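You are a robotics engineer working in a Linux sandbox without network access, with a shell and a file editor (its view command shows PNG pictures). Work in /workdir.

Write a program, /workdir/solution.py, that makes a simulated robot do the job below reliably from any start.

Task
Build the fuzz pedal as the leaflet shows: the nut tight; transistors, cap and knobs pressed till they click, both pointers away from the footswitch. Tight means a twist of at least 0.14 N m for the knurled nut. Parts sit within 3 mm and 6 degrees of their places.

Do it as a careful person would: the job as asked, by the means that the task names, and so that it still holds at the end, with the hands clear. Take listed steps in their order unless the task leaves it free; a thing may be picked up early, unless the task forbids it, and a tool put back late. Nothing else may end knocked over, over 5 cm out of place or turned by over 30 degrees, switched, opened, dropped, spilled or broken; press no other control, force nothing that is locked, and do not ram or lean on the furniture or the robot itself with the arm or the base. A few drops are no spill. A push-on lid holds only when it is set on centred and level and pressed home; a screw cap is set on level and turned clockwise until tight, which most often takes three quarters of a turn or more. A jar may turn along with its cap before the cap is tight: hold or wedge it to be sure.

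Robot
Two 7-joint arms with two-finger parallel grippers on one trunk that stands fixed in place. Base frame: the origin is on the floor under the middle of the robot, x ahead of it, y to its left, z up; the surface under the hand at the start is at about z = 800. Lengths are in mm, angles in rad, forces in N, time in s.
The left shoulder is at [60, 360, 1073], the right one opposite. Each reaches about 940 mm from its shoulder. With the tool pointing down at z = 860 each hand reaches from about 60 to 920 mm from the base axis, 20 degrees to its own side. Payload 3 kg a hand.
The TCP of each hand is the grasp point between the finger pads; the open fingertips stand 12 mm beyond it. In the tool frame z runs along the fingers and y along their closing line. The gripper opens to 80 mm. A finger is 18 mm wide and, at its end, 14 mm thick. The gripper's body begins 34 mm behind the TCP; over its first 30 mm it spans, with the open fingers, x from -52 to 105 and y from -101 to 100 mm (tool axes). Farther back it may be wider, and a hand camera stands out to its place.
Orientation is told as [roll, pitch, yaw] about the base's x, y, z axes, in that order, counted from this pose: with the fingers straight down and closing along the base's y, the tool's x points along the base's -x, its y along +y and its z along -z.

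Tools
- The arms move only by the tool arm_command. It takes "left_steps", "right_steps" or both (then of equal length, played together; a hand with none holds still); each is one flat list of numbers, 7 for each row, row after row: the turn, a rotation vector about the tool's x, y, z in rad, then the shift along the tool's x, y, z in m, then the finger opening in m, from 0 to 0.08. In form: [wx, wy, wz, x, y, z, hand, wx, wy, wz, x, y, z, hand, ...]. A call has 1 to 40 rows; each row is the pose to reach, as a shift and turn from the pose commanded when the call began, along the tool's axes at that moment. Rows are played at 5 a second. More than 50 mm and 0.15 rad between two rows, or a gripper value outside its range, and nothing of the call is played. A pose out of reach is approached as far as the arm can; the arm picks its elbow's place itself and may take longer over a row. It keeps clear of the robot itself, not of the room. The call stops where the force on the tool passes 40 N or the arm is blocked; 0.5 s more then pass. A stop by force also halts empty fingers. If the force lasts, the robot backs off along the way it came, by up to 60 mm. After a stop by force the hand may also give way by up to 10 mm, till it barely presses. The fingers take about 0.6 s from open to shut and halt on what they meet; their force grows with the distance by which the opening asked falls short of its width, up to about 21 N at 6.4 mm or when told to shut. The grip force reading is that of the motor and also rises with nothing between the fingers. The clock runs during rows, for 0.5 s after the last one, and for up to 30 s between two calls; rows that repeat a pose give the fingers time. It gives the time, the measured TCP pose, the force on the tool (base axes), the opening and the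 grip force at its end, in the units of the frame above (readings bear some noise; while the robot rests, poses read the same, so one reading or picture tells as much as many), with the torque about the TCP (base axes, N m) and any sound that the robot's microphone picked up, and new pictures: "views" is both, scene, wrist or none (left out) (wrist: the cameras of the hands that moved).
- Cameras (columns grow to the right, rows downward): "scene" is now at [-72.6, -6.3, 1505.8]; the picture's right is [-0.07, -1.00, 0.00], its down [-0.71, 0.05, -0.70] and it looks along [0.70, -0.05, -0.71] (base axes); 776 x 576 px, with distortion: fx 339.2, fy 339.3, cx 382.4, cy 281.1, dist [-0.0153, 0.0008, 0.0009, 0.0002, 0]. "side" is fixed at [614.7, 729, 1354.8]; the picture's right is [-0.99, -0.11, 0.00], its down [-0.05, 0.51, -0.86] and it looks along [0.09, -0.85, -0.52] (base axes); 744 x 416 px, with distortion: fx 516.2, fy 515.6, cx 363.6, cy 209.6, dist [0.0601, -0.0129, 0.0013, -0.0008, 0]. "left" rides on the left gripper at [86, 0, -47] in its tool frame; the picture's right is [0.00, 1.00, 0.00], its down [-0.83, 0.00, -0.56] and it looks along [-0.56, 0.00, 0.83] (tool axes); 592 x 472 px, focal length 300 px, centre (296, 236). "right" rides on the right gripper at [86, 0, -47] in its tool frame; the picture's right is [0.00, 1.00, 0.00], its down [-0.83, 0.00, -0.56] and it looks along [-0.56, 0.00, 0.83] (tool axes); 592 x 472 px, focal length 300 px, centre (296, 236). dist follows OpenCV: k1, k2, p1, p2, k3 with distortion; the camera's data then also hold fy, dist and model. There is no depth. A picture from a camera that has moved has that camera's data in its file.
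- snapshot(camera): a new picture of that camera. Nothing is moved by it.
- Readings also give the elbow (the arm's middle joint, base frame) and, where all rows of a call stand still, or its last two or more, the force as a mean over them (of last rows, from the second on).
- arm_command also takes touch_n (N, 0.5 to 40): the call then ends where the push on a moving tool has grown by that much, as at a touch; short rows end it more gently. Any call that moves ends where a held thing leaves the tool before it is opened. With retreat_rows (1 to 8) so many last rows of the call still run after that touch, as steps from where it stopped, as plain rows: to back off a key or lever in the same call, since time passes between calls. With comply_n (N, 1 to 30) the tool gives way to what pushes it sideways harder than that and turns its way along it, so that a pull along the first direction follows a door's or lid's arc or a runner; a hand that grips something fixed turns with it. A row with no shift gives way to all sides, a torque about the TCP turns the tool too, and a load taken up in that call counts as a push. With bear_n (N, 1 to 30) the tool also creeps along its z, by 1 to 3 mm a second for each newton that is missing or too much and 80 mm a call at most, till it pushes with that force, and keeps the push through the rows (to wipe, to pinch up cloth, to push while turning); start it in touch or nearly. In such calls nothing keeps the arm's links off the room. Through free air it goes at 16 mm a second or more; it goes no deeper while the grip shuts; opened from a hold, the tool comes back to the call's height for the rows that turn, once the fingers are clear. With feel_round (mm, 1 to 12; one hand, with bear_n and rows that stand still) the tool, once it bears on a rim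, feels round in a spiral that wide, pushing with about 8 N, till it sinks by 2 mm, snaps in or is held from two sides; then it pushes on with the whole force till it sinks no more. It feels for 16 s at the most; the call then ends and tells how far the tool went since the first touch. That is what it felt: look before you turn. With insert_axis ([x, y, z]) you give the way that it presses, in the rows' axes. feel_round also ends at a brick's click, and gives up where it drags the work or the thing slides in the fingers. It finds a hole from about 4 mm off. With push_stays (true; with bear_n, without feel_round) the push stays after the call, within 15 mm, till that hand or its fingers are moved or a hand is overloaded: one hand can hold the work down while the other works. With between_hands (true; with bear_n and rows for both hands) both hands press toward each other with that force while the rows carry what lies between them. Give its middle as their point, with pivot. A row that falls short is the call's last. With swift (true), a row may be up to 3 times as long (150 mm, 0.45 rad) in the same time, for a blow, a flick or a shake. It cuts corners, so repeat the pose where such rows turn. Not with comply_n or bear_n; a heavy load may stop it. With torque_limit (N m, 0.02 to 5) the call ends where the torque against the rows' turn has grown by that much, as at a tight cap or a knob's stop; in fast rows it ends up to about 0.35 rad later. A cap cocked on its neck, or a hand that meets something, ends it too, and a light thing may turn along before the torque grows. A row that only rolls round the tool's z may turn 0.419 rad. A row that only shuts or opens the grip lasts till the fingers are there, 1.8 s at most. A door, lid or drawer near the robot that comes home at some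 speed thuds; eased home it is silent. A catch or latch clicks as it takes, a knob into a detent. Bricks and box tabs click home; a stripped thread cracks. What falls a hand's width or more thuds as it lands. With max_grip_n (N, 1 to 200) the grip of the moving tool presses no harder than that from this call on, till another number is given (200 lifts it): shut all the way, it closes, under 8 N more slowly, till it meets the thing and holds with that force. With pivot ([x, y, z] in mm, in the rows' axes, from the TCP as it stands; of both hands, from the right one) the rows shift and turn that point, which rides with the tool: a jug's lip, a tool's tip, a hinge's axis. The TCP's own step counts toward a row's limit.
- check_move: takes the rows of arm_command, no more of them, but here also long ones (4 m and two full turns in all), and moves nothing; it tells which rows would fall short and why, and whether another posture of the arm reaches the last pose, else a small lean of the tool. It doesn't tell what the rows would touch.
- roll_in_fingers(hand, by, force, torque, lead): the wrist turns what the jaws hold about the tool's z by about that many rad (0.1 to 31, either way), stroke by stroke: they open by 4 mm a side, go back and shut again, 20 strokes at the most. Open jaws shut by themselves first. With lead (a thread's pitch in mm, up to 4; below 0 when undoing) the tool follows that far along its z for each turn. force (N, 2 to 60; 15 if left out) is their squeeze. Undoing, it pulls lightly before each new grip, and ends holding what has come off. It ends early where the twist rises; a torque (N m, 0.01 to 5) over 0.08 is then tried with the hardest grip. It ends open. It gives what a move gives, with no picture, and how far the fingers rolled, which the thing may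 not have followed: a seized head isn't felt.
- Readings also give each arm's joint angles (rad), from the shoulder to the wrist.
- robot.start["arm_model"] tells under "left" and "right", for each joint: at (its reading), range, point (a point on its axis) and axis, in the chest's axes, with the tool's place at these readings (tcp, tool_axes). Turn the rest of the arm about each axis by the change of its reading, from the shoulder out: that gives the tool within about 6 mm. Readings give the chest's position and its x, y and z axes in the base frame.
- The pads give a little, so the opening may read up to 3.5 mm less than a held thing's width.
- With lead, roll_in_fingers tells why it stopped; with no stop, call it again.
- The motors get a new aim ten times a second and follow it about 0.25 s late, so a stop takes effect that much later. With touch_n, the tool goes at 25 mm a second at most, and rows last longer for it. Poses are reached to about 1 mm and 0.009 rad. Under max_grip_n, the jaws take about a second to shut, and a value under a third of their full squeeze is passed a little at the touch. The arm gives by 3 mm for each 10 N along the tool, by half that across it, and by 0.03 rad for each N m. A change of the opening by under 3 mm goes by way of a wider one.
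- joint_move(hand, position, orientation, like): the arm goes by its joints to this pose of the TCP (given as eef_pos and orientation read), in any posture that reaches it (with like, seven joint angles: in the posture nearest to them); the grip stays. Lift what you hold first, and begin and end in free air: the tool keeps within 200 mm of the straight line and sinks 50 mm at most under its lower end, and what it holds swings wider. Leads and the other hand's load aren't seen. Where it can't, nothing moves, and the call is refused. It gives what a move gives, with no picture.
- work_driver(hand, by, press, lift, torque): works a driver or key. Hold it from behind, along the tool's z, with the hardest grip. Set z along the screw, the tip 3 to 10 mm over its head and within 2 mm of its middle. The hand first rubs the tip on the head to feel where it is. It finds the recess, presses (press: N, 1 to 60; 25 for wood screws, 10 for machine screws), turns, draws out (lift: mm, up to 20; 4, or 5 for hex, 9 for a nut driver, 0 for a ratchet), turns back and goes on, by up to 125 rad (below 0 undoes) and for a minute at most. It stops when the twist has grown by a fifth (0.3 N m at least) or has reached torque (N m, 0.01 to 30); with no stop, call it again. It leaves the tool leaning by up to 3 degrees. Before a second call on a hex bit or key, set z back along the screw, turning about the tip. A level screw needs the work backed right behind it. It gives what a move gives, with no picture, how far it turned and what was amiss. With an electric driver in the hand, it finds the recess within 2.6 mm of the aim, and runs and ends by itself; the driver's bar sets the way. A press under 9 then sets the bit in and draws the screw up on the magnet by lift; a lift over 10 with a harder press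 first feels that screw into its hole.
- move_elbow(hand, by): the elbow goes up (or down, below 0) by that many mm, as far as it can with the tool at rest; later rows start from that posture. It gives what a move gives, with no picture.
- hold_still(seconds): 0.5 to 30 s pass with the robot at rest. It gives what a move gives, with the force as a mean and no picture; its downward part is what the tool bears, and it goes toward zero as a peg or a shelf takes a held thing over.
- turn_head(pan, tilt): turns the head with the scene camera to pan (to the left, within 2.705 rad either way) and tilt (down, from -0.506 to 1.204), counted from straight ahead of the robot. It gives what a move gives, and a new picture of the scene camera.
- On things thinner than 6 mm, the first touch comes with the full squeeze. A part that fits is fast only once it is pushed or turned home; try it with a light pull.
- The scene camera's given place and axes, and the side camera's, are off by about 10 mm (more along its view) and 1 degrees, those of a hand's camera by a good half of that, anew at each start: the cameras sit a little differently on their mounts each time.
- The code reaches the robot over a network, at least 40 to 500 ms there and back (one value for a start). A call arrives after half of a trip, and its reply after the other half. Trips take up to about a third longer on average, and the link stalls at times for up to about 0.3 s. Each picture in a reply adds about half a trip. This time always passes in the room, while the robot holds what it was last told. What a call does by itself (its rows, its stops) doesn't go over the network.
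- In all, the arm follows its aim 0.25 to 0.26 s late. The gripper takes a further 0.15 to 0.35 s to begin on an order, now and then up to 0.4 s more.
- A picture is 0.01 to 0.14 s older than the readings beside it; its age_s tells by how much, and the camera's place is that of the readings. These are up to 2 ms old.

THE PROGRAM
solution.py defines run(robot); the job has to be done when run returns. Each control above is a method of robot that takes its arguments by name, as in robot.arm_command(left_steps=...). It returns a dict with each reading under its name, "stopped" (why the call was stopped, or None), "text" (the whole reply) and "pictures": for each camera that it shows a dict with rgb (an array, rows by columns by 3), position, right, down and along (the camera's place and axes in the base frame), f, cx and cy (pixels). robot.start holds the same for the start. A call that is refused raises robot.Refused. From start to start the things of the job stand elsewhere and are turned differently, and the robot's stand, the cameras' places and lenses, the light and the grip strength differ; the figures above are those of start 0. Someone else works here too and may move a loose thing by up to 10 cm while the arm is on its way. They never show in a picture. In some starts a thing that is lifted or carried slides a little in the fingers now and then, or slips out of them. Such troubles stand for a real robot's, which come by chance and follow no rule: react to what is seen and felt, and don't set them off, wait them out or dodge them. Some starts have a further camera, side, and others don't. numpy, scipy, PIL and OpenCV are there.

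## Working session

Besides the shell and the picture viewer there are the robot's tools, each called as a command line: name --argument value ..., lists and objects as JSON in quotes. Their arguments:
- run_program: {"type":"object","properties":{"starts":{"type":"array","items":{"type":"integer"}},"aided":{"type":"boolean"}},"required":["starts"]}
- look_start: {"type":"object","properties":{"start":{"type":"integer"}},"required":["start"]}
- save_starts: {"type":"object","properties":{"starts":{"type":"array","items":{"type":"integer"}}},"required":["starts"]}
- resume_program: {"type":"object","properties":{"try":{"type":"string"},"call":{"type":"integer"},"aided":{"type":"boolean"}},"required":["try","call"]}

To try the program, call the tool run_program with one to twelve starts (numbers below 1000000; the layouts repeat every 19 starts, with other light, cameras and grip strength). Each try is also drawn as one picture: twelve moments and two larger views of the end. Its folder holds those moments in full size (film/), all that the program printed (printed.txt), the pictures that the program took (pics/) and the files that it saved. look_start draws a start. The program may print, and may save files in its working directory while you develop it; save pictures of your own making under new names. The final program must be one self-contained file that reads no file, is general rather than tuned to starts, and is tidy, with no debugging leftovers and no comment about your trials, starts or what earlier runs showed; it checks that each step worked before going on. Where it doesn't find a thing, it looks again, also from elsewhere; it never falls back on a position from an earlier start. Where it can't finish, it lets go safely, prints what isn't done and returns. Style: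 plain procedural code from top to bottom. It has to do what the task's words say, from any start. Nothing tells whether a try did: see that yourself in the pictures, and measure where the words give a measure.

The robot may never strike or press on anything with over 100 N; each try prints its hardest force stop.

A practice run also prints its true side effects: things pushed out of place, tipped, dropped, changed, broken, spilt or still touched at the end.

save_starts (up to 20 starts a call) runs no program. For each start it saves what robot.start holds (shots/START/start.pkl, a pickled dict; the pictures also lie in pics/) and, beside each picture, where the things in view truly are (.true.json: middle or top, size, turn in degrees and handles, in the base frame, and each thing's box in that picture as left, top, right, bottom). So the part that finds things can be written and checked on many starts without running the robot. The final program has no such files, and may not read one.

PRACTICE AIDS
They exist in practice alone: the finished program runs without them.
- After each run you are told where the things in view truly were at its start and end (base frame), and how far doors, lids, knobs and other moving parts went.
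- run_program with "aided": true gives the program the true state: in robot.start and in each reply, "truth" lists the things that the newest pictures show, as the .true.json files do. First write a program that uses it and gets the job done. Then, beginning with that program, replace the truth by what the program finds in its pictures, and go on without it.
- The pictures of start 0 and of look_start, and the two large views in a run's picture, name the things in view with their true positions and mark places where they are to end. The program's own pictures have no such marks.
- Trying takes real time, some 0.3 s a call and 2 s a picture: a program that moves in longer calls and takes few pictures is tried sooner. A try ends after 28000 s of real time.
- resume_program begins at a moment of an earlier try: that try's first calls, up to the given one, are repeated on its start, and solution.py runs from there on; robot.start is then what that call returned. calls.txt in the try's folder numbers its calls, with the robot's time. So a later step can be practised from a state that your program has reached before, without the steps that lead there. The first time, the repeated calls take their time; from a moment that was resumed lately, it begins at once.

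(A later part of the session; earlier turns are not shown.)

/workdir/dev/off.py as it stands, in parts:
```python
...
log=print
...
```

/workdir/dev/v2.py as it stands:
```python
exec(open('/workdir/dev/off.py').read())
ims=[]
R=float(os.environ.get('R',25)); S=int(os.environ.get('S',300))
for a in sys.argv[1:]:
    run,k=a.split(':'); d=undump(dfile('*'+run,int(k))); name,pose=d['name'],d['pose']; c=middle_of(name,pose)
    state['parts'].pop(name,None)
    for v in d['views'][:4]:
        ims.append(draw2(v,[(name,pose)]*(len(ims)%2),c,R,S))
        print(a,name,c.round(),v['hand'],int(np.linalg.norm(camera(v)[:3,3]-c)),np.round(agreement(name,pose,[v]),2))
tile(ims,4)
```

```bash
cd /workdir && cat dev/A; ls runs/047_start329 runs/047_start335 | head -60; sed -n '/STEP fit_part cream knob 0/,/STEP fit_part cream knob 4/p' runs/047_start329/log.txt | grep -v "spot " | cut -c1-220 | head -70
```

```text
#!/usr/bin/env python3
"""A run... : anomalies only"""
import sys,glob,re,os
W=int(os.environ.get('W',130))
def nums(s): return [float(x) for x in re.findall(r'-?\d+\.?\d*(?:e-?\d+)?',s)]
for r in sys.argv[1:]:
  for d in sorted(glob.glob(f'/workdir/runs/*{r}*')):
    print('==',os.path.basename(d)); out=[]; pecks=0; prev=None
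    for l in open(d+'/log.txt'):
        l=re.sub(r' +',' ',l.replace('np.float64','').strip()); w=l.split(); k=w[1] if len(w)>1 else ''
        if k=='peck': pecks+=1; continue
        if pecks>5: out.append(f'{w[0]} ({pecks} pecks)')
        pecks=0
        show=k in('HIDDEN','GROUND','risen','DROP','HARD','ASIDE','ROUTE','behind','SHOVE','shoved','set','NO','travel','END','seating','meeting','offered','taking') or (k=='STEP' and w[-1]!='0') or (k=='inspect' and 'False' in l) or (k=='plan' and 'seat' not in l) or (k=='heard:' and 'snap' not in l)
        if k=='locate':
            m=nums(re.findall(r'\[[^\]]*\]',l)[1]); off=nums(re.findall(r'\[[^\]]*\]',l)[2]); show=m[0]<.48 or m[1]<.38 or max(map(abs,off))>4
        if k=='over': m=nums(l.split('[')[1]); show=m[0]<.3 or m[-1]>2
        if k=='down': show=float(w[-1])>2.8
        if k=='grip': show=not float(w[3])-3.5<float(w[4])<float(w[3])+2
        if k=='in': b=re.findall(r'\[[^\]]*\]',l); show=max(nums(b[2]))<.4 or max(map(abs,nums(b[0])))>2 or max(map(abs,nums(b[1])))>5
        if k=='survey': show=bool(re.search(r"[\[ ]'[a-z 12]+'[,\]]",re.sub(r'\([^)]*\)','',l))); l=re.sub(r'\([^)]*\),? ?','',l)
        if k=='assembly':
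            b=re.findall(r'\[[^\]]*\]',l); show=float(w[2])<.5 or max(map(abs,nums(b[0])))>1.8
        if show: out.append(l[:W])
    print('\n'.join(out))
runs/047_start329:
calls.txt
d001_survey_.pkl
d002_locate_base.pkl
d003_locate_board.pkl
d004_over_board.pkl
d005_held_board.pkl
d006_inspect_board.pkl
d007_locate_transistor1.pkl
d008_over_transistor1.pkl
d009_held_transistor1.pkl
d010_inspect_transistor1.pkl
d011_locate_transistor2.pkl
d012_over_transistor2.pkl
d013_held_transistor2.pkl
d014_inspect_transistor2.pkl
d015_inspect_transistor1.pkl
d016_locate_battery.pkl
d017_over_battery.pkl
d018_search_battery.pkl
d019_locate_battery.pkl
d020_inspect_base.pkl
d021_over_battery.pkl
d022_search_battery.pkl
d023_locate_battery.pkl
d024_inspect_base.pkl
d025_over_battery.pkl
d026_search_battery.pkl
d027_locate_battery.pkl
d028_locate_battery.pkl
d029_locate_battery.pkl
d030_survey_.pkl
d031_locate_battery.pkl
d032_inspect_base.pkl
d033_over_battery.pkl
d034_held_battery.pkl
d035_inspect_battery.pkl
d036_locate_cover.pkl
d037_over_cover.pkl
d038_search_cover.pkl
d039_locate_cover.pkl
d040_inspect_base.pkl
d041_over_cover.pkl
d042_held_cover.pkl
d043_inspect_cover.pkl
d044_locate_nut.pkl
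d045_over_nut.pkl
d046_held_nut.pkl
d047_inspect_nut.pkl
d048_inspect_nut.pkl
d049_locate_cap.pkl
d050_over_cap.pkl
d051_held_cap.pkl
d052_inspect_cap.pkl
d053_inspect_cap.pkl
d054_locate_creamknob.pkl
d055_over_creamknob.pkl
d056_search_creamknob.pkl
d057_locate_creamknob.pkl
d058_inspect_base.pkl
1370 STEP fit_part cream knob 0
1389    elbow left [-21. -60.  17.] [-13. -36.   6.] 0.7 1.3 [-0.02  0.99  0.58] [0.12 0.93 0.34]
1391  locate cream knob [794.7 117.4 809.8] tilt 95 yaw 147.9 [  0.6    0.79 324.  ] off [ 0.1  0.3 -0.3] 
1391    dump 54 locate real 1581
1391  plan cream knob ('left', 'rest', 6.6, 19.8, 28, 7)
1401   over cream knob [ 0.55  0.5  44.17  0.  ] 0.23
1401    dump 55 over real 1588
1406   down None [-0.3, -0.8, -0.2] 0.83
1409   grip left 19.8 18.2 32.2
1411   set down cream knob [-46.38  89.83   1.14   0.85] 1.4 42
1419   DROP cream knob [672.  49. 870.] 0.1
1419   travel left stopped in row 28 (left hand): the held thing left the tool; the commanded pose is now the 115.3 [619.  42. 866.] [671.  56. 880.] [ 0.05  0.75  0.34  1.56  0.5   1.06 -0.05] [0.32 0.66 0.   1.74 0.97 
1422 STEP fit_part cream knob 1
1431    dump 56 search real 1609
1453    elbow left [-43. -86.  20.] [-19. -37.   4.] 0.4 1.4 [-0.16  0.62  0.69] [0.16 0.52 0.33]
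1455  locate cream knob [633.3  55.6 822.9] tilt 92 yaw 158.4 [  0.53   0.82 292.87] off [1.  0.3 0.3] 
1455    dump 57 locate real 1631
1477    elbow right [-28.  54.   9.] [-18.  36.   4.] 0.2 1.2 [0.07 0.66 0.48] [0.2  0.63 0.33]
1478  assembly 0.64 [-0.3  0.2 -0.3] [665.1 -48.7 812. ] -0.3 1 
1478    dump 58 inspect real 1644
1478  plan cream knob ('left', 'rest', 6.0, 19.8, 31, 25)
1491   over cream knob [ 0.5   0.56 43.45  0.  ] 0.56
1491    dump 59 over real 1652
1496   down None [-0.1, 0.4, -0.3] 0.94
1501   grip left 19.8 18.5 38.2
1503   set down cream knob [-46.39  89.87   1.58   0.85] 0.7 19
1510   DROP cream knob [625.  31. 878.] 0.0
1510   travel left stopped in row 25 (left hand): the held thing left the tool; the commanded pose is now the 71.5 [618.  42. 865.] [622.  36. 888.] [0.26 0.52 0.15 1.91 1.04 0.81 0.2 ] [0.39 0.54 0.   1.96 1.35 0.79 0.8
1512 STEP fit_part cream knob 2
1528    elbow left [-33. -50.  10.] [-21. -31.   4.] 0.1 1.2 [0.17 0.66 0.51] [0.31 0.62 0.33]
1528    dump 60 search real 1675
1555    elbow right [-30.  90.  21.] [-16.  50.   6.] 0.3 1.4 [-0.36  0.61  0.79] [-0.11  0.51  0.48]
1577    elbow right [ 17. 118.  16.] [11. 56.  3.] 0.7 1.2 [ 0.19 -0.93 -0.34] [-0.05 -0.89 -0.17]
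1592    elbow left [-23. -67.  28.] [-11. -36.   7.] 0.3 1.5 [-0.14  1.04  0.81] [0.05 0.92 0.41]
1609 survey [('blue', 779, -4, 813, 33), ('crea', 804, -173, 812, 91)]
1609    dump 61 survey real 1766
1644    elbow left [  14. -163.   30.] [ 14. -75.   6.] 1.3 1.4 [ 0.36 -0.99 -0.44] [ 0.03 -0.9  -0.22]
1664  locate cream knob [ 803.  -168.7  812.2] tilt 77 yaw 151.0 [   0.32    0.12 -146.52] off [-1.3  4.7 -0.2] 
1664    dump 62 locate real 1791
1709  locate cream knob [ 486.5 -308.9  811.4] tilt 90 yaw -175.3 [ 0.34  0.46 24.86] off [-2.7 14.7  0.7] 
1709    dump 63 locate real 1843
1749    elbow right [-48.  92.  29.] [-19.  38.   4.] 1.3 1.5 [-0.15  0.78  0.78] [0.19 0.64 0.34]
1750  assembly 0.64 [ 0.1  0.1 -0.3] [665.1 -48.6 812. ] -0.3 1 
1750    dump 64 inspect real 1891
1750 STEP fit_part cream knob 3
1767    dump 65 search real 1900
1785    elbow right [-30.  52.   8.] [-23.  41.   5.] 0.4 1.1 [0.15 0.64 0.44] [0.23 0.62 0.34]
1799    elbow right [-42.  56.  20.] [-19.  25.   5.] 0.7 1.5 [0.23 0.97 0.64] [0.44 0.88 0.28]
1799  locate cream knob [628.2  -4.8 828.7] tilt 43 yaw 160.1 [ 0.4   0.43 31.78] off [-0.2 -0.1  0.6] 
1799    dump 66 locate real 1923
1819  locate cream knob [643.  -51.2 862.1] tilt 0 yaw 174.4 [  0.29   0.4  -39.64] off [-8.1 -8.3  0. ] 
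1819    dump 67 locate real 1944
1860    elbow right [ 16. 154.  27.] [14. 65.  5.] 0.6 1.4 [ 0.32 -0.97 -0.43] [-0.02 -0.89 -0.19]
1872    elbow left [-23. -75.  21.] [-11. -40.   5.] 1.2 1.4 [-0.2   0.84  0.7 ] [0.   0.75 0.38]
1883    elbow left [-36. -78.  19.] [-16. -36.   4.] 0.3 1.4 [-0.17  0.65  0.72] [0.12 0.55 0.35]
1885 survey [('blue', 779, -5, 813, 34), ('crea', 806, -212, 810, 85)]
1885    dump 68 survey real 2031
1938  locate cream knob [ 804.8 -213.7  810.1] tilt 90 yaw -9.9 [   0.31    0.12 -149.59] off [-0.8 -1.4  0.3] 
1938    dump 69 locate real 2061
1975  assembly 0.64 [-0.1 -0.2 -0.3] [665.  -48.8 812. ] -0.4 1 
1975    dump 70 inspect real 2103
1975 STEP fit_part cream knob 4
```

```bash
cd /workdir && sed -n '/STEP fit_part blue knob 0/,$p' runs/047_start335/log.txt | cut -c1-220; echo ----; sed -n '1,/STEP fit_part transistor 1 2/p' runs/047_start356/log.txt | grep -v "spot " | cut -c1-220 | tail -45
```

```text
1541 STEP fit_part blue knob 0
1557  locate blue knob [603.  -15.  808.5] tilt 0 yaw 50.9 [  0.67   0.75 367.87] off [-0.3 -0.1 -0. ] 
1557    dump 68 locate real 1685
1557  plan blue knob ('right', 'seat', 1.3, 19.8, 34, 12)
1565   over blue knob [ 0.7   0.64 75.07  0.  ] 0.43
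1565    dump 69 over real 1693
1570   down None [0.0, 0.5, -0.3] 1.03
1574   grip right 19.8 17.6 34.7
1581   in hand [-0.08 -0.18  0.07] [ 1.2  3.8 -6.5] [0.63 0.55 0.28 0.52 0.46] 17.2 [771.5 -64.  889.9] 
1581    dump 70 held real 1702
1588    heard: snap
1588   lowered None [-0.31  0.63 -0.68] 
1599  assembly 0.76 [-0.   0.2 -0.1] [716.9 -47.8 812. ] -1.2 1 
1599  inspect blue knob [-0.1  0.7 -1.1] [-0.1 -0.6 -5.6] [  0.68   0.84 455.59   0.  ] False 
1599    dump 71 inspect real 1715
1599 STEP look_again blue knob 0
1608  assembly 0.76 [ 0.  -0.1 -0.1] [716.9 -47.9 812. ] -1.2 1 
1608  inspect blue knob [-0.1  0.8 -1.2] [-0.1 -0.8 -5.8] [  0.69   0.84 457.98   0.  ] False 
1608    dump 72 inspect real 1721
1614 END None {'blue knob'}
----
130    dump 1 survey real 295
170  locate base [715.   49.7 844.8] tilt 0 yaw 0.2 [   0.79    0.92 4546.12] off [-0.2  0.4 -1.1] 
170    dump 2 locate real 322
170  later [17.8  0.1 26.6  0.   0.5  0.3  0.3  5.9]
170 STEP fit_part board 0
212    elbow right [-27.  62.  18.] [-16.  37.   6.] 0.2 1.3 [0.01 0.95 0.62] [0.16 0.89 0.37]
221    elbow right [-31.  67.  19.] [-19.  42.   8.] 0.8 1.3 [0.   0.92 0.63] [0.15 0.85 0.39]
221  locate board [759.5 -50.5 840.1] tilt 0 yaw -0.0 [   0.79    0.8  2040.07] off [0.1 0.1 0. ] 
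221    dump 3 locate real 525
221  plan board ('right', 'seat', 0.2, 48.2, 61, 7)
232    elbow right [-28.  60.  15.] [-13.  28.   3.] 0.6 1.4 [0.05 0.89 0.54] [0.25 0.82 0.25]
234   over board [  0.7    0.73 373.96   0.19] 0.63
234    dump 4 over real 539
239   down None [0.1, -0.7, 0.3] 1.15
243   grip right 48.2 47.1 26.3
249   in hand [ 0.51  0.39 -0.55] [ 0.2 -0.2  0.2] [0.67 0.48 0.38 0.47 0.43] 47.1 [747.9  49.7 869.3] 
249    dump 5 held real 551
257   lowered stopped in row 13 TOUCH [-0.32  0.21  1.16] 
279  assembly 0.76 [-0.2 -0.3 -0.8] [714.7  49.2 812. ] -0.1 1 
279  inspect board [-0.3  0.5 -0.4] [0.3 0.  0.8] [   0.8     0.81 2036.17    0.23] True 
279    dump 6 inspect real 572
279 STEP fit_part transistor 1 0
304    elbow right [-20.  66.  20.] [-8. 28.  4.] 1.8 1.5 [-0.2   0.84  0.7 ] [0.04 0.73 0.29]
304  locate transistor 1 [ 877.4 -175.6  805.4] tilt 95 yaw -12.8 [  0.79   0.74 171.06] off [ 1.1 -1.1 -0. ] 
304    dump 7 locate real 590
304  plan transistor 1 ('right', 'rest', 18.4, 15.0, 24, 50)
304  SHOVE transistor 1 right 72.4 [ 882. -144.  821.] [ 0.37 -0.35 -0.86] [ -2. -22.   0.]
322   over transistor 1 [ 0.57  0.7  33.83  0.59] 1.07
322    dump 8 over real 610
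328   down None [-0.1, 0.3, -0.5] 0.58
329   GROUND stopped in row 3 (TOUCH [0.2, 0.0, -0.3] [-0.2  0.4 -0.7] 799.8
333   grip right 15.0 0.0 7.3
336 STEP fit_part transistor 1 1
357  locate transistor 1 [ 881.5 -190.2  805.4] tilt 95 yaw 100.6 [  0.56   0.59 126.05] off [  4.1 -14.6   0. ] 
357    dump 9 locate real 634
365    elbow right [ 17. 114.  15.] [14. 70.  5.] 1.0 1.2 [ 0.17 -0.94 -0.33] [ 0.   -0.9  -0.21]
370    elbow left [-29. -56.  12.] [-21. -41.   6.] 0.2 1.2 [0.09 0.78 0.51] [0.18 0.75 0.38]
378    elbow left [-39. -80.  22.] [-20. -43.   6.] 1.3 1.4 [-0.09  0.77  0.69] [0.14 0.68 0.38]
380  assembly 0.75 [ 0.4  0.1 -0.9] [715.1  49.3 812. ] -0.0 1 
380  inspect board [-0.5  0.4 -0.6] [0.4 0.2 0.7] [   0.79    0.8  1969.92    0.28] True 
380    dump 10 inspect real 650
380  NO PLAN transistor 1 50.0
380  plan transistor 1 False
380  SHOVE transistor 1 right 86.3 [ 853. -182.  819.] [ 0.26 -0.45 -0.86] [ 19. -12.   0.]
380 STEP fit_part transistor 1 2
```

```bash
cd /workdir && cat src/10_arm.py
```

```text
"""Builds the fuzz pedal of the leaflet. Lengths are in mm, poses are 4 x 4 matrices in the base frame."""
import itertools

import cv2
import numpy as np
from scipy import ndimage
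from scipy.optimize import least_squares
from scipy.spatial import ConvexHull
from scipy.spatial.transform import Rotation

HANDS = ('left', 'right')
SIDE = {'left': 1.0, 'right': -1.0}
UP = np.array([0.0, 0.0, 1.0])
TABLE_Z = 800.0
MAT_Z = 812.0

state = {}


# ---------------------------------------------------------------- geometry

def unit(v):
    return v / np.maximum(np.linalg.norm(v, axis=-1, keepdims=True), 1e-9)


def pose_of(position=(0, 0, 0), turn=(0, 0, 0)):
    """Pose from a position and a rotation vector; either may be a list of them."""
    position, turn = np.broadcast_arrays(np.asarray(position, float), np.asarray(turn, float))
    pose = np.tile(np.eye(4), position.shape[:-1] + (1, 1))
    pose[..., :3, :3] = Rotation.from_rotvec(turn.reshape(-1, 3).copy()).as_matrix().reshape(position.shape + (3,))
    pose[..., :3, 3] = position
    return pose


def spin(angle):
    return pose_of(turn=np.multiply.outer(angle, UP))


def pitch(angle):
    return pose_of(turn=np.multiply.outer(angle, [0.0, 1.0, 0.0]))


def raised(pose, height):
    return pose_of(np.multiply.outer(height, UP)) @ pose


def inverse(pose):
    return np.linalg.inv(pose)


def apply(pose, points):
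    return np.asarray(points, float) @ np.swapaxes(pose[..., :3, :3], -1, -2) + pose[..., None, :3, 3]


def turn_of(pose):
    return Rotation.from_matrix(pose[..., :3, :3]).as_rotvec()


def heading(vector):
    return np.arctan2(vector[..., 1], vector[..., 0])


def angle_between(a, b):
    return np.arccos(np.clip(np.sum(unit(a) * unit(b), -1), -1, 1))


def twist(a, b, axis):
    """The angle from a to b about an axis that is square to both."""
    return np.arctan2(np.sum(np.cross(a, b) * axis, -1), np.sum(a * b, -1))


def wrapped(angle):
    return (angle + np.pi) % (2 * np.pi) - np.pi


def box_points(xs, ys, zs, step):
    """Points on the faces of a box."""
    axes = [np.linspace(a, b, int(np.ceil(abs(b - a) / step)) + 1) for a, b in (xs, ys, zs)]
    points = np.stack(np.meshgrid(*axes), -1).reshape(-1, 3)
    return points[((points == points.min(0)) | (points == points.max(0))).any(1)]


def ring_points(radius, z, count):
    angles = np.arange(count) * 2 * np.pi / count
    return np.c_[radius * np.cos(angles), radius * np.sin(angles), np.full(count, z)]


# ---------------------------------------------------------------- the arms

DOWN = pitch(np.pi)
CAMERA_TILT = 0.5973
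CAMERA_MOUNT = pose_of((86, 0, -47)) @ pitch(-CAMERA_TILT) @ spin(np.pi / 2)
UPPER_ARM, LOWER_ARM, WRIST_OFFSET, HAND_LENGTH = 326.6, 392.8, 88.0, 207.0
ELBOW_OFFSETS = (0.2554, 0.2116)
MIDDLE_ROLL = -0.785
TIP = 12.5
FELL_SHORT = 'fell short'


def take_reading(reply):
    """Keeps the readings, counts the clicks, and follows what the hands hold."""
    state['reading'].update(reply)
    state['clicks'] += sum(text.count('snap') for text in reply['text'].split('\n') if text.startswith('heard:'))
    for line in reply['text'].split('\n'): line.startswith('heard:') and log('  ', line)  #DBG
    for hand, (name, load) in list(state['held'].items()):
        state['parts'][name] = tool_pose(hand) @ load
        if width(hand) < 1.2 or 'left the tool' in (reply.get('stopped') or ''):
            log('  DROP', name, middle_of(name).round(), round(width(hand), 1))  #DBG
            del state['held'][hand]
            lose(name)
    return reply


def lose(name):
    state['last seen'][name] = middle_of(name)
    del state['parts'][name]


def tool_pose(hand):
    reading = state['reading']
    turn = Rotation.from_euler('xyz', reading[hand + '_orientation']).as_rotvec()
    return pose_of(reading[hand + '_eef_pos'], turn) @ DOWN


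def joints(hand):
    return np.array(state['reading'][hand + '_joint angles'], float)


def width(hand):
    return state['reading'][hand + '_gripper_width']


def other_hand(hand):
    return HANDS[hand == 'left']


def forward(hand, angles):
    """Tool poses, joint axes and joint points for rows of joint angles."""
    arm = state['arms'][hand]
    moved = np.tile(state['chest'], (len(angles), 1, 1))
    axes, points = [], []
    for i in range(7):
        axis, point = unit(np.array(arm['axis'][i])), np.array(arm['point'][i])
        axes.append(moved[:, :3, :3] @ axis)
        points.append(apply(moved, [point])[:, 0])
        turned = pose_of(point, np.outer(angles[:, i] - arm['at'][i], axis))
        moved = moved @ turned @ pose_of(-point)
    tool = pose_of(arm['tcp'], Rotation.from_matrix(np.transpose(arm['tool_axes'])).as_rotvec())
    return moved @ tool, np.stack(axes, 1), np.stack(points, 1)


def shoulder(hand):
    return apply(state['chest'], state['arms'][hand]['point'])[1]


def solve_joints(hand, poses):
    """Joint angles for tool poses with the elbow up, and by how much each is out of reach (mm, or rad / 100)."""
    along = poses[:, :3, 2]
    forearm = flange = poses[:, :3, 3] - HAND_LENGTH * along - shoulder(hand)
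    for _ in range(12):
        pivot = unit(np.cross(forearm, along))
        wrist = flange - WRIST_OFFSET * np.cross(along, pivot)
        reach = np.linalg.norm(wrist, axis=1)
        bend = np.arccos(np.clip((reach ** 2 - UPPER_ARM ** 2 - LOWER_ARM ** 2) / (2 * UPPER_ARM * LOWER_ARM), -1, 1))
        lean = angle_between(wrist, UP) - np.arctan2(LOWER_ARM * np.sin(bend), UPPER_ARM + LOWER_ARM * np.cos(bend))
        level = unit(wrist * [1, 1, 0])
        slope = (lean + bend + ELBOW_OFFSETS[1])[:, None]
        forearm = level * np.sin(slope) + UP * np.cos(slope)
    swing, turn, last = SIDE[hand] * np.array([-heading(wrist), twist(np.cross(UP, level), pivot, -forearm),
                                               twist(np.cross(along, pivot), -poses[:, :3, 0], -along)])
    angles = np.c_[swing, lean - ELBOW_OFFSETS[0], 0 * lean, bend + sum(ELBOW_OFFSETS), turn,
                   angle_between(forearm, along), MIDDLE_ROLL + wrapped(last - MIDDLE_ROLL)]
    low, high = np.transpose(state['arms'][hand]['range'])
    beyond = np.c_[low + 0.15 - angles, angles + 0.15 - high, 0.25 + 0.2 * np.abs(turn) - angles[:, 5]].max(1)
    return angles, np.maximum(100 * beyond, reach + 1.5 - UPPER_ARM - LOWER_ARM)


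def line(start, goal, step=45.0, turn_step=0.13):
    """Poses along the straight line from start (left out) to goal."""
    shift, turn = goal[:3, 3] - start[:3, 3], turn_of(goal @ inverse(start))
    count = int(max(1, np.ceil(np.linalg.norm(shift) / step), np.ceil(np.linalg.norm(turn) / turn_step)))
    share = np.arange(1, count + 1)[:, None] / count
    return list(pose_of(start[:3, 3] + share * shift, share * turn) @ pose_of(turn=turn_of(start)))


def follow(robot, hand, poses, opening=None, **options):
    """Plays the poses as rows. Returns why the arm stopped early, or None."""
    if opening is not None:
        state['opening'][hand] = float(np.clip(opening, 0, 80))
    origin = tool_pose(hand)
    for first in range(0, len(poses), 40):
        batch = np.array(poses[first:first + 40])
        steps = inverse(origin) @ batch
        rows = np.c_[turn_of(steps), steps[:, :3, 3] / 1000, np.full(len(steps), state['opening'][hand] / 1000)]
        reply = take_reading(robot.arm_command(**{hand + '_steps': rows.ravel().tolist()}, **options))
        if 'limit' in (reply['stopped'] or '') or 'block' in (reply['stopped'] or ''): log('  HARD', hand, reply['stopped'][8:150], tool_pose(hand)[:3, 3].round(), reply[hand + '_ft_force'], width(hand))  #DBG
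        origin = batch[-1]
        if reply['stopped'] or miss(hand, origin) > 25:
            return reply['stopped'] or FELL_SHORT
    return None


def move(robot, hand, goal, step=45.0, opening=None, **options):
    return follow(robot, hand, line(tool_pose(hand), goal, step), opening, **options)


def sweep(robot, hand, path, opening=None, step=45.0):
    """Follows a path of close poses in as few rows as will do, and dwells for one row at its end."""
    rows = [tool_pose(hand)]
    for pose, after in zip(path[:-1], path[1:]):
        if len(line(rows[-1], after, step)) > 1:
            rows += line(rows[-1], pose, step)
    return follow(robot, hand, rows[1:] + line(rows[-1], path[-1], step) + [path[-1]], opening)


def set_opening(robot, hand, opening, **options):
    follow(robot, hand, [tool_pose(hand)], opening, **options)


def miss(hand, goal):
    """How far the tool is from a pose, with a turn counted at 50 mm from the TCP."""
    offset = inverse(goal) @ tool_pose(hand)
    return np.linalg.norm(offset[:3, 3]) + 50 * np.linalg.norm(turn_of(offset))


def approach(robot, hand, goal, gaps, step, force, way=-UP, point=(0, 0, 0)):
    """Comes up to a pose along one way, halting at these gaps to average out the arm's play at one point of the tool.

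    The last stretch is gone in short steps. Returns why it stopped early, or None."""
    stopped = move(robot, hand, pose_of(-gaps[0] * way) @ goal, 4, touch_n=max(force, 4))
    for count, gap in enumerate(gaps[1:], 2):
        error = apply(goal, [point])[0] - apply(tool_pose(hand), [point])[0]
        shift = (error @ way - gap) * way + (error - (error @ way) * way) / count
        options = {'step': step, 'touch_n': force} if count == len(gaps) else {'step': 4, 'touch_n': max(force, 4)}
        stopped = stopped or move(robot, hand, pose_of(shift) @ tool_pose(hand), **options)
    return stopped


def start_state(robot):
    start = robot.start
    chest = pose_of(start['chest position'], Rotation.from_matrix(np.transpose(start['chest axes'])).as_rotvec())
    state.clear()
    state.update(arms=start['arm_model'], chest=chest, reading={}, clicks=0, random=np.random.default_rng(0),
                 parts={}, held={}, fitted=['base'], fastened=[], askew=set(), doubts=[], misses=[],
                 clutter=np.zeros(MAP_SIZE, np.float32), tint={hand: MAT_TINT for hand in HANDS},
                 opening={hand: 80.0 for hand in HANDS}, correction={hand: np.eye(4) for hand in HANDS})
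    state['last seen'] = {}
    take_reading(start)
```

```bash
cd /workdir && cat > dev/t_knob.py <<'E'
import glob,re,numpy as np
def nums(s): return [float(x) for x in re.findall(r'-?\d+\.?\d*(?:e-?\d+)?',s)]
rows=[]
for d in sorted(glob.glob('runs/0[34]*')):
    try: L=open(d+'/log.txt').read().split('\n')
    except: continue
    if int(d[5:8])<36: continue
    cur=None;ih=[]
    for l in L:
        if 'STEP' in l: cur=l; ih=[]
        if cur and 'fit_part' in cur and 'knob' in cur:
            if ' plan ' in l: pl=l
            if 'in hand' in l: ih.append(nums(re.findall(r'\[[^\]]*\]',l)[1]))
            if ' inspect ' in l and 'knob' in l and ih and 'dump' not in l:
                b=re.findall(r'\[[^\]]*\]',l)
                rows.append((d[5:],cur.split()[3],np.sum(ih,0),len(ih),nums(b[1])[2],nums(pl)[-1])); ih=[]
a=np.array([[*r[2],r[4]] for r in rows]); print(len(a),a.mean(0).round(2),a.std(0).round(2),np.corrcoef(a.T)[3].round(2))
for r in rows:
    if abs(r[2][2])>1.3 or abs(r[4])>2.6: print(r)
E
python3 dev/t_knob.py; grep -n "def pinch" -A8 dev/src_ctx12/70_grasp.py dev/src_ctx13/70_grasp.py dev/src_ctx11/70_grasp.py; R=30 S=330 python3 dev/v2.py 047_start329:66 047_start335:70
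```

```text
157 [ 0.02  0.22 -0.36 -0.22] [0.22 1.34 1.9  1.78] [ 0.05 -0.05  0.65  1.  ]
('036_start190', 'cream', array([ 0. , -0.5, -8.1]), 1, -2.7, 1.0)
('036_start193', 'cream', array([  0. ,  -0.1, -10.5]), 1, -11.5, 8.0)
('036_start193', 'blue', array([ 0. ,  0.8, -2.5]), 1, -2.5, 2.0)
('036_start196', 'blue', array([ 0. , -0.8, -6.1]), 1, -5.0, 0.0)
('036_start200', 'cream', array([ 0. , -1.2, -4.2]), 1, -4.2, 2.0)
('036_start205', 'blue', array([-0.1, -0.9,  1.8]), 1, 1.9, 2.0)
('036_start206', 'cream', array([ 0. ,  1.3, -7.7]), 1, -8.7, 6.0)
('036_start206', 'blue', array([ 0.1, -0.6, -1.8]), 1, -4.8, 8.0)
('039_start231', 'blue', array([-0.2, -0.1, -0.1]), 1, -3.4, 2.0)
('039_start236', 'blue', array([ 0. ,  2.4, -1.5]), 2, -2.2, 1.0)
('039_start242', 'blue', array([-0.3, -4. , -6. ]), 1, -0.3, 5.0)
('040_start229', 'blue', array([ 0. , -1.4, -1.4]), 1, -1.2, 6.0)
('040_start254', 'blue', array([-0.1,  0.2, -1.5]), 1, -3.2, 0.0)
('041_start264', 'blue', array([ 0. , -0.4, -5.7]), 1, -1.5, 2.0)
('041_start265', 'blue', array([ 0.8, -1.4,  5.6]), 1, 4.6, 8.0)
('043_start314', 'blue', array([ 1.5,  1.9, -6. ]), 1, 1.3, 16.0)
('043_start344', 'cream', array([-0.1,  2.1, -1.6]), 1, -0.0, 6.0)
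('046_start319', 'cream', array([-0.2,  1.2,  7. ]), 1, 0.1, 1.0)
('046_start341', 'cream', array([ 0.1,  0.1, -1.2]), 1, 3.1, 16.0)
('046_start341', 'blue', array([ 0.2, -1.1,  1.4]), 1, 0.4, 8.0)
('047_start333', 'blue', array([-0.1,  1.6,  1.7]), 1, -1.7, 1.0)
('047_start335', 'blue', array([ 1.2,  3.8, -6.5]), 1, -5.6, 12.0)
('047_start336', 'cream', array([ 0.3,  1.4, -1.8]), 1, 0.9, 0.0)
dev/src_ctx12/70_grasp.py:43:def pinch(name):
dev/src_ctx12/70_grasp.py-44-    """A last resort for a small part that has fallen over: the pads close on it from any side, and turn it as they may."""
dev/src_ctx12/70_grasp.py-45-    upright = inverse(state['parts'][name]) @ pose_of(middle_of(name))
dev/src_ctx12/70_grasp.py-46-    return grip(['rest'], shape_of(name)['size'].max() - 1, 720, (-3, 3), (-1, 2), frame=upright, cost=3)
dev/src_ctx12/70_grasp.py-47-
dev/src_ctx12/70_grasp.py-48-
dev/src_ctx12/70_grasp.py-49-def lean_of(poses):
dev/src_ctx12/70_grasp.py-50-    return angle_between(poses[..., :3, 2], -UP)
dev/src_ctx12/70_grasp.py-51-
--
dev/src_ctx13/70_grasp.py:43:def pinch(name):
dev/src_ctx13/70_grasp.py-44-    """A last resort for a small part that has fallen over: the pads close on it from any side, and turn it as they may."""
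dev/src_ctx13/70_grasp.py-45-    size, upright = shape_of(name)['size'], inverse(state['parts'][name]) @ pose_of(middle_of(name))
dev/src_ctx13/70_grasp.py-46-    core = np.vstack([ring_points(2, share * size[2], 8) for share in (0.05, 0.4, 0.6, 0.95)])
dev/src_ctx13/70_grasp.py-47-    return dict(grip(['rest'], size.max() - 1, 720, (0, 0), (0, 0), frame=upright, cost=3), patch=apply(inverse(upright), core))
dev/src_ctx13/70_grasp.py-48-
dev/src_ctx13/70_grasp.py-49-
dev/src_ctx13/70_grasp.py-50-def lean_of(poses):
dev/src_ctx13/70_grasp.py-51-    return angle_between(poses[..., :3, 2], -UP)
--
dev/src_ctx11/70_grasp.py:43:def pinch(name):
dev/src_ctx11/70_grasp.py-44-    """A last resort for a small part that has fallen over: the pads close on it from any side, and turn it as they may."""
dev/src_ctx11/70_grasp.py-45-    upright = inverse(state['parts'][name]) @ pose_of(middle_of(name))
dev/src_ctx11/70_grasp.py-46-    return grip(['rest'], shape_of(name)['size'].max() - 1, 720, (-3, 3), (-1, 2), frame=upright, cost=3)
dev/src_ctx11/70_grasp.py-47-
dev/src_ctx11/70_grasp.py-48-
dev/src_ctx11/70_grasp.py-49-def lean_of(poses):
dev/src_ctx11/70_grasp.py-50-    return angle_between(poses[..., :3, 2], -UP)
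dev/src_ctx11/70_grasp.py-51-
047_start329:66 cream knob [628.  -5. 829.] right 112 [ 0.5   0.54 33.67  0.  ]
047_start329:66 cream knob [628.  -5. 829.] right 111 [ 0.46  0.46 22.04  0.  ]
047_start329:66 cream knob [628.  -5. 829.] right 113 [  0.33   0.34 -11.13   0.  ]
047_start329:66 cream knob [628.  -5. 829.] right 111 [  0.29   0.37 -10.49   0.  ]
047_start335:70 blue knob [771. -64. 890.] right 109 [ 0.62  0.77 79.78  0.  ]
```

```bash
cd /workdir && cat src/60_find.py; grep -n "def agreement" -B2 -A40 src/50_fit.py
```

```text
# ---------------------------------------------------------------- finding the parts

LYING = 1.665


def ground_under(points):
    local = np.abs(apply(inverse(state['parts']['mat']), points))
    return np.where((local[..., 0] < 100) & (local[..., 1] < 260), MAT_Z, TABLE_Z)


def colour_spots(name, views, centre, extent, count, taken=()):
    """The places (and turns) round the centre where the pictures show a lone patch of the part's colour and size,
    outside the parts that are named as taken."""
    model = shape_of(name)
    commonest = max(sorted(set(model['colours'])), key=list(model['colours']).count)
    colours = {'mat': ['teal'], 'battery': ['black', 'yellow', 'cream']}.get(name, [commonest])
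    length, breadth, height = model['size']
    step = float(np.clip(min(length, breadth) / 12, 1.5, 5))
    grid = np.stack(np.meshgrid(*[np.arange(-half, half, step) for half in extent], [0.0], indexing='ij'), -1)[:, :, 0] + centre
    lift = {'mat': 0, 'base': 8, 'board': 10, 'cover': 30}.get(name, 0.6 * height)
    grid[..., 2] = MAT_Z if name == 'mat' else ndimage.median_filter(state['support'][cells(grid)], int(16 / step)) + lift
    total, seen = np.zeros((2,) + grid.shape[:2], np.float32)
    for view in views:
        pixels = project(view, grid)
        free = (sample(open_pixels(view), pixels)[..., 0] > 250) * (250 / np.linalg.norm(grid - camera(view)[:3, 3], axis=2)) ** 3
        total += free * np.max([likeness(sample(view['rgb'], pixels), view['hand'], colour) for colour in colours], 0)
        seen += free
    yaws = np.arange(0, np.pi, np.pi / 24) if max(length, breadth) > 30 else np.zeros(1)
    half = int((np.hypot(length, breadth) / 2 + 10) / step)
    offsets = np.stack(np.meshgrid(*[np.arange(-half, half + 1) * step] * 2, [0.0], indexing='ij'), -1)[:, :, 0]
    scores = []
    for yaw in yaws:
        local = np.abs(apply(spin(-yaw), offsets))
        if len(yaws) > 1:
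            outside, sectors = np.maximum(local[..., 0] - length / 2, local[..., 1] - breadth / 2), [True]
        else:
            outside = np.linalg.norm(local, axis=2) - breadth / 2
            sectors = [np.cos(heading(offsets) - angle) ** 2 > 0.75 for angle in np.arange(6) * np.pi / 6]
        inside, rings = outside < 0, [(outside > 3) & (outside < 10) & sector for sector in sectors]
        scores.append(np.min([cv2.filter2D(total / (seen + 0.3), -1, np.float32(inside / inside.sum() - ring / ring.sum()))
                              for ring in rings], 0))
    best = np.max(scores, 0) * (state['clutter'][cells(grid)] < TALL_Z)
    for other in taken:
        local = np.abs(apply(inverse(state['parts'][other]), grid) - shape_of(other)['middle'])[..., :2]
        best[(local < shape_of(other)['size'][:2] / 2 + 2).all(2)] = 0
    spots = []
    while len(spots) < count and best.max() > 0.06:
        at = np.unravel_index(np.argmax(best), best.shape)
        spots.append(pose_of(grid[at]) @ spin(yaws[np.argmax(np.array(scores)[:, at[0], at[1]])]))
        best[np.linalg.norm(grid - grid[at], axis=2) < max(0.8 * breadth, 14)] = 0
    return spots


def find_mat(views):
    """Finds the work mat by the blue-green sheet on it, and takes that colour as each camera's reference."""
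    for spot in colour_spots('mat', views, np.array([700.0, 0, 0]), (350, 600), 1):
        pose = spot @ spin(np.pi * (spot[0, 0] < 0))
        pose = refine('sheet', pose, views, (12, 8, 5, 3, 2, 1), SLIDING)
        points = apply(pose, box_points((-80, 80), (-240, 240), (0, 0), 12))
        for hand in HANDS:
            colours = np.vstack([sample(view['rgb'], project(view, points))[in_sight(view, points, 'mat')]
                                 for view in views if view['hand'] == hand])
            state['tint'][hand] = np.median(tones(colours[likeness(colours, hand, 'teal') > 0.3]), 0)
        state['parts']['mat'] = pose


def edge_and_colour_maps(view, name, centre, radius, blur):
    """A patch of the picture as maps of edge direction and of each of the part's colours; blank where it is hidden."""
    eye = camera(view)
    distance = np.linalg.norm(centre - eye[:3, 3])
    aim = unit(centre - eye[:3, 3])
    across = unit(np.cross(eye[:3, 1], aim))
    axes = np.array([across, np.cross(aim, across)])
    steps = np.arange(-radius, radius, 0.6 * blur)
    points = centre + steps[None, :, None] * axes[0] + steps[:, None, None] * axes[1]
    softened = cv2.GaussianBlur(view['rgb'], (0, 0), max(0.3 * blur * view['lens'][0, 0] / distance, 0.3))
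    rgb = sample(softened, project(view, points)).astype(np.float32)
    coarse = points[::3, ::3] - eye[:3, 3]
    coarse = eye[:3, 3] + coarse * np.minimum((centre[2] - eye[2, 3]) / coarse[..., 2:], 1)
    shown = cv2.resize(np.float32(in_sight(view, coarse.reshape(-1, 3), name)).reshape(coarse.shape[:2]), rgb.shape[:2])
    dx, dy = cv2.Sobel(rgb, -1, 1, 0, scale=0.25), cv2.Sobel(rgb, -1, 0, 1, scale=0.25)
    strength = (dx * dx + dy * dy).sum(2) + (4 + 0.12 * rgb.mean(2)) ** 2
    maps = {'edge': np.dstack([(dy * dy - dx * dx).sum(2) / strength, -2 * (dx * dy).sum(2) / strength])}
    maps.update({colour: likeness(rgb, view['hand'], colour)[..., None] - 0.3 for colour in set(shape_of(name)['colours'])})
    maps = {key: cv2.GaussianBlur(np.float32(image * shown[..., None]), (0, 0), 1.0) for key, image in maps.items()}

    def pixels(places):
        rays = places - eye[:3, 3]
        return np.float32((rays @ axes.T * distance / (rays @ aim)[:, None] + radius) / (0.6 * blur))
    return maps, pixels


def search(name, poses, shifts, views, blur):
    """The poses, each moved by the shift that suits the pictures best, the best first."""
    model = shape_of(name)
    centre = middle_of(name, poses).mean(0) + shifts.mean(0)
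    radius = np.linalg.norm(model['size']) / 2 + np.linalg.norm(shifts - shifts.mean(0), axis=1).max() + 6
    scores = np.zeros((len(poses), len(shifts)))
    for view in views:
        maps, pixels = edge_and_colour_maps(view, name, centre, radius, blur)
        moves = (pixels(centre + shifts) - pixels(centre[None]))[:, None]
        for score, pose in zip(scores, poses):
            points, pieces, lengths = outline(model, eye_in(pose, view))
            spots = pixels(apply(pose, points))
            angles = 2 * heading(pixels(apply(pose, points + pieces)) - spots)
            weights = np.float32(np.c_[np.cos(angles), np.sin(angles)] * lengths[:, None])
            score += sample(maps['edge'], spots + moves).reshape(len(shifts), -1) @ weights.ravel()
            points, colours, areas = surface(model, eye_in(pose, view))
            for colour in set(colours):
                these = colours == colour
                found = sample(maps[colour], pixels(apply(pose, points[these])) + moves)[..., 0]
                score += found @ areas[these] / (2 * model['spacing'])
    return (pose_of(shifts[scores.argmax(1)]) @ poses)[np.argsort(-scores.max(1))]


def resting_turns(name, yaw):
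    """The ways in which the part may lie."""
    around = np.arange(24) * np.pi / 12
    if name in ('base', 'board', 'cover', 'battery'):
        yaws = around if name == 'battery' else yaw + np.add.outer([0, np.pi], [-0.14, -0.07, 0, 0.07, 0.14]).ravel()
        tilts = ((0, 0), (0.35, 0), (-0.35, 0), (0, 0.35), (0, -0.35), (np.pi / 2, 0), (-np.pi / 2, 0), (np.pi, 0))
        return (spin(yaws)[:, None] @ pose_of(turn=np.c_[tilts, [0] * 8][:1 if name == 'base' else 8])).reshape(-1, 4, 4)
    tilts = pitch(np.array([0.4, 0.75, np.pi / 2] if name == 'nut' else [0.4, 0.75, 1.65, 2.5]))
    tilted = (spin(around)[:, None] @ tilts).reshape(-1, 4, 4)
    return np.concatenate([spin(around if 'knob' in name else around[:1]), tilted] + [DOWN[None]] * (name != 'nut'))


def grid_of(xs, ys, zs):
    return np.array(list(itertools.product(xs, ys, zs)), float)


def rested(name, pose, tilt, views):
    """The fit of a part that stands level or lies at this tilt: on the ground, if it is near it."""
    model = shape_of(name)
    axis = np.cross(UP, pose[:3, 2])
    turn = pose_of(turn=unit(axis) * (tilt - tilt_of(pose))) @ pose_of(turn=turn_of(pose))
    pose = pose_of(middle_of(name, pose)) @ turn @ pose_of(-model['middle'])
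    gap = apply(pose, model['corners'])[:, 2].min() - state['support'][cells(middle_of(name, pose))]
    if abs(gap) < 2:
        return refine(name, raised(pose, -gap), views, spreads=SLIDING)
    return refine(name, pose, views, spreads=LEVEL)


def judged(name, pose, views):
    """The agreement of a loose part. It counts less as far as the part would lie within what is known to be under it.

    A transistor that isn't upright is told from other metal things by its brass peg."""
    edges, colours, weight, brass = agreement(name, pose, views)
    skin = apply(pose, shape_of(name)['skin'][:, 0])
    buried = np.mean(state['support'][cells(skin)] > skin[:, 2] + 2)
    peg = (min(0.5 * brass, 0.2) - 0.08) * (name in TRANSISTORS and tilt_of(pose) > 0.3)
    return edges + peg - 0.5 * buried, colours, weight - 2 * buried * abs(weight)


def best_fit(name, poses, views, guesses):
    """Fits the guesses, the first few poses that differ from each other, and the first of each tilt.

    Returns the best fit and its agreement with the pictures."""
    axes = slice(2, 3) if shape_of(name)['size'].max() < 30 else slice(0, 3)
    fits, tilts = [], []
    while len(poses):
        fits.append(refine(name, poses[0], views, WIDE))
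        tilts.append(tilt_of(poses[0]))
        poses = poses[np.abs(poses - poses[0])[:, :3, axes].max((1, 2)) > 0.28]
        if len(fits) >= 3:
            poses = poses[np.abs(np.subtract.outer(tilt_of(poses), tilts)).min(1) > 0.5]
    fits += [refine(name, pose, views, WIDE) for pose in guesses]
    pose, mark = max(((pose, judged(name, pose, views)) for pose in fits), key=lambda fit: fit[1][2])
    for tilt in (0, LYING) if 'transistor' in name else (0,):
        if abs(tilt_of(pose) - tilt) < 0.2:
            resting = rested(name, pose, tilt, views)
            resting_mark = judged(name, resting, views)
            if resting_mark[0] > mark[0] - 0.1:
                return resting, resting_mark
    return pose, mark


def fit_at(name, spot, views, *guesses):
    """The part's pose near a spot on the bench or at a guessed pose, and how well the pictures bear it out."""
    model = shape_of(name)
    grounds = np.sort(state['support'][cells(spot[:3, 3] + ring_points(model['size'].max() / 2, 0, 12))])[:-2]
    if name in ('base', 'cover'):
        level = pose_of(np.r_[spot[:2, 3], np.median(grounds)]) @ spin(np.arange(48) * np.pi / 24)
        spot = search(name, level, grid_of(range(-30, 31, 5), range(-30, 31, 5), [0]), views[::2], 5)[0]
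    blur = float(np.clip(model['size'].max() / 15, 1.2, 2.5))
    poses = resting_turns(name, heading(spot[:3, 0])) @ pose_of(-model['middle'])
    lowest = apply(poses, model['corners'])[..., 2].min(1)
    poses = pose_of(np.c_[np.tile(spot[:2, 3], (len(poses), 1)), grounds.min() - lowest]) @ poses
    offsets = np.arange(-5, 6) * blur
    lifts = np.arange(0, np.ptp(grounds) + (10 if name in ('board', 'battery') else 4), 2.9)
    return best_fit(name, search(name, poses, grid_of(offsets, offsets, lifts), views[::2], blur), views, guesses)


def true_to_pointer(pose, views):
    """A knob's pose, turned so that the line on its top runs as the pictures show it."""
    turns = np.arange(-0.4, 0.4, 0.005)
    strip = grid_of(np.linspace(-3.2, 3.2, 17), np.linspace(-2.2, 2.2, 23), [0])
    points = apply(pose @ pose_of((5.2, 0, 16.8)) @ spin(turns), strip)
    sharpness = 0
    for view in views:
        profiles = sample(view['rgb'].astype(np.float32), project(view, points)).reshape(len(turns), 17, 23, 3).mean(1)
        sharpness += np.sum(np.diff(profiles, axis=1) ** 2, (1, 2))
    return pose @ spin(turns[np.argmax(ndimage.gaussian_filter1d(sharpness, 6))])


def best_views(name, centre, views, count=5):
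    """The nearest pictures that show the place freely."""
    points = centre + ring_points(shape_of(name)['size'].max() / 2.5, 0, 8)
    costs = [np.linalg.norm(camera(view)[:3, 3] - centre) / (in_sight(view, points, name).mean() ** 2 + 0.01) for view in views]
    return [views[i] for i in np.argsort(costs)[:count]]
127-
128-
129:def agreement(name, pose, views):
130-    """How well the pictures bear out the part at this pose: the share of its edges that they show, the share of its
131-    surface that has the right colour, the weight of all this evidence, and the share of its brass that looks like brass."""
132-    model = shape_of(name)
133-    edges, areas = np.array([0, 5.0]), {colour: np.array([0, 1.0]) for colour in {'brass', *model['colours']}}
134-    for view in views:
135-        points, pieces, lengths = shown_edges(view, name, pose)
136-        if len(points) > 4:
137-            _, distances, clearness = nearest_edges(view, pose, points, pieces, 0.8)
138-            edges += [np.minimum(2 * clearness, 1) * np.exp(-0.5 * (distances / 0.7) ** 2) @ lengths, lengths.sum()]
139-        points, colours, patches = surface(model, eye_in(pose, view))
140-        shown = in_sight(view, apply(pose, points), name)
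141-        for colour in set(colours[shown]):
142-            these = shown & (colours == colour)
143-            found = likeness(sample(view['rgb'], project(view, apply(pose, points[these]))), view['hand'], colour)
144-            areas[colour] += [found @ patches[these], patches[these].sum()]
145-    area = sum(areas.values())
146-    weight = edges @ [1, -0.45] + area @ [1, -0.3] / (2 * model['spacing'])
147-    return np.divide(*edges), np.divide(*area), weight, np.divide(*areas['brass'])
```

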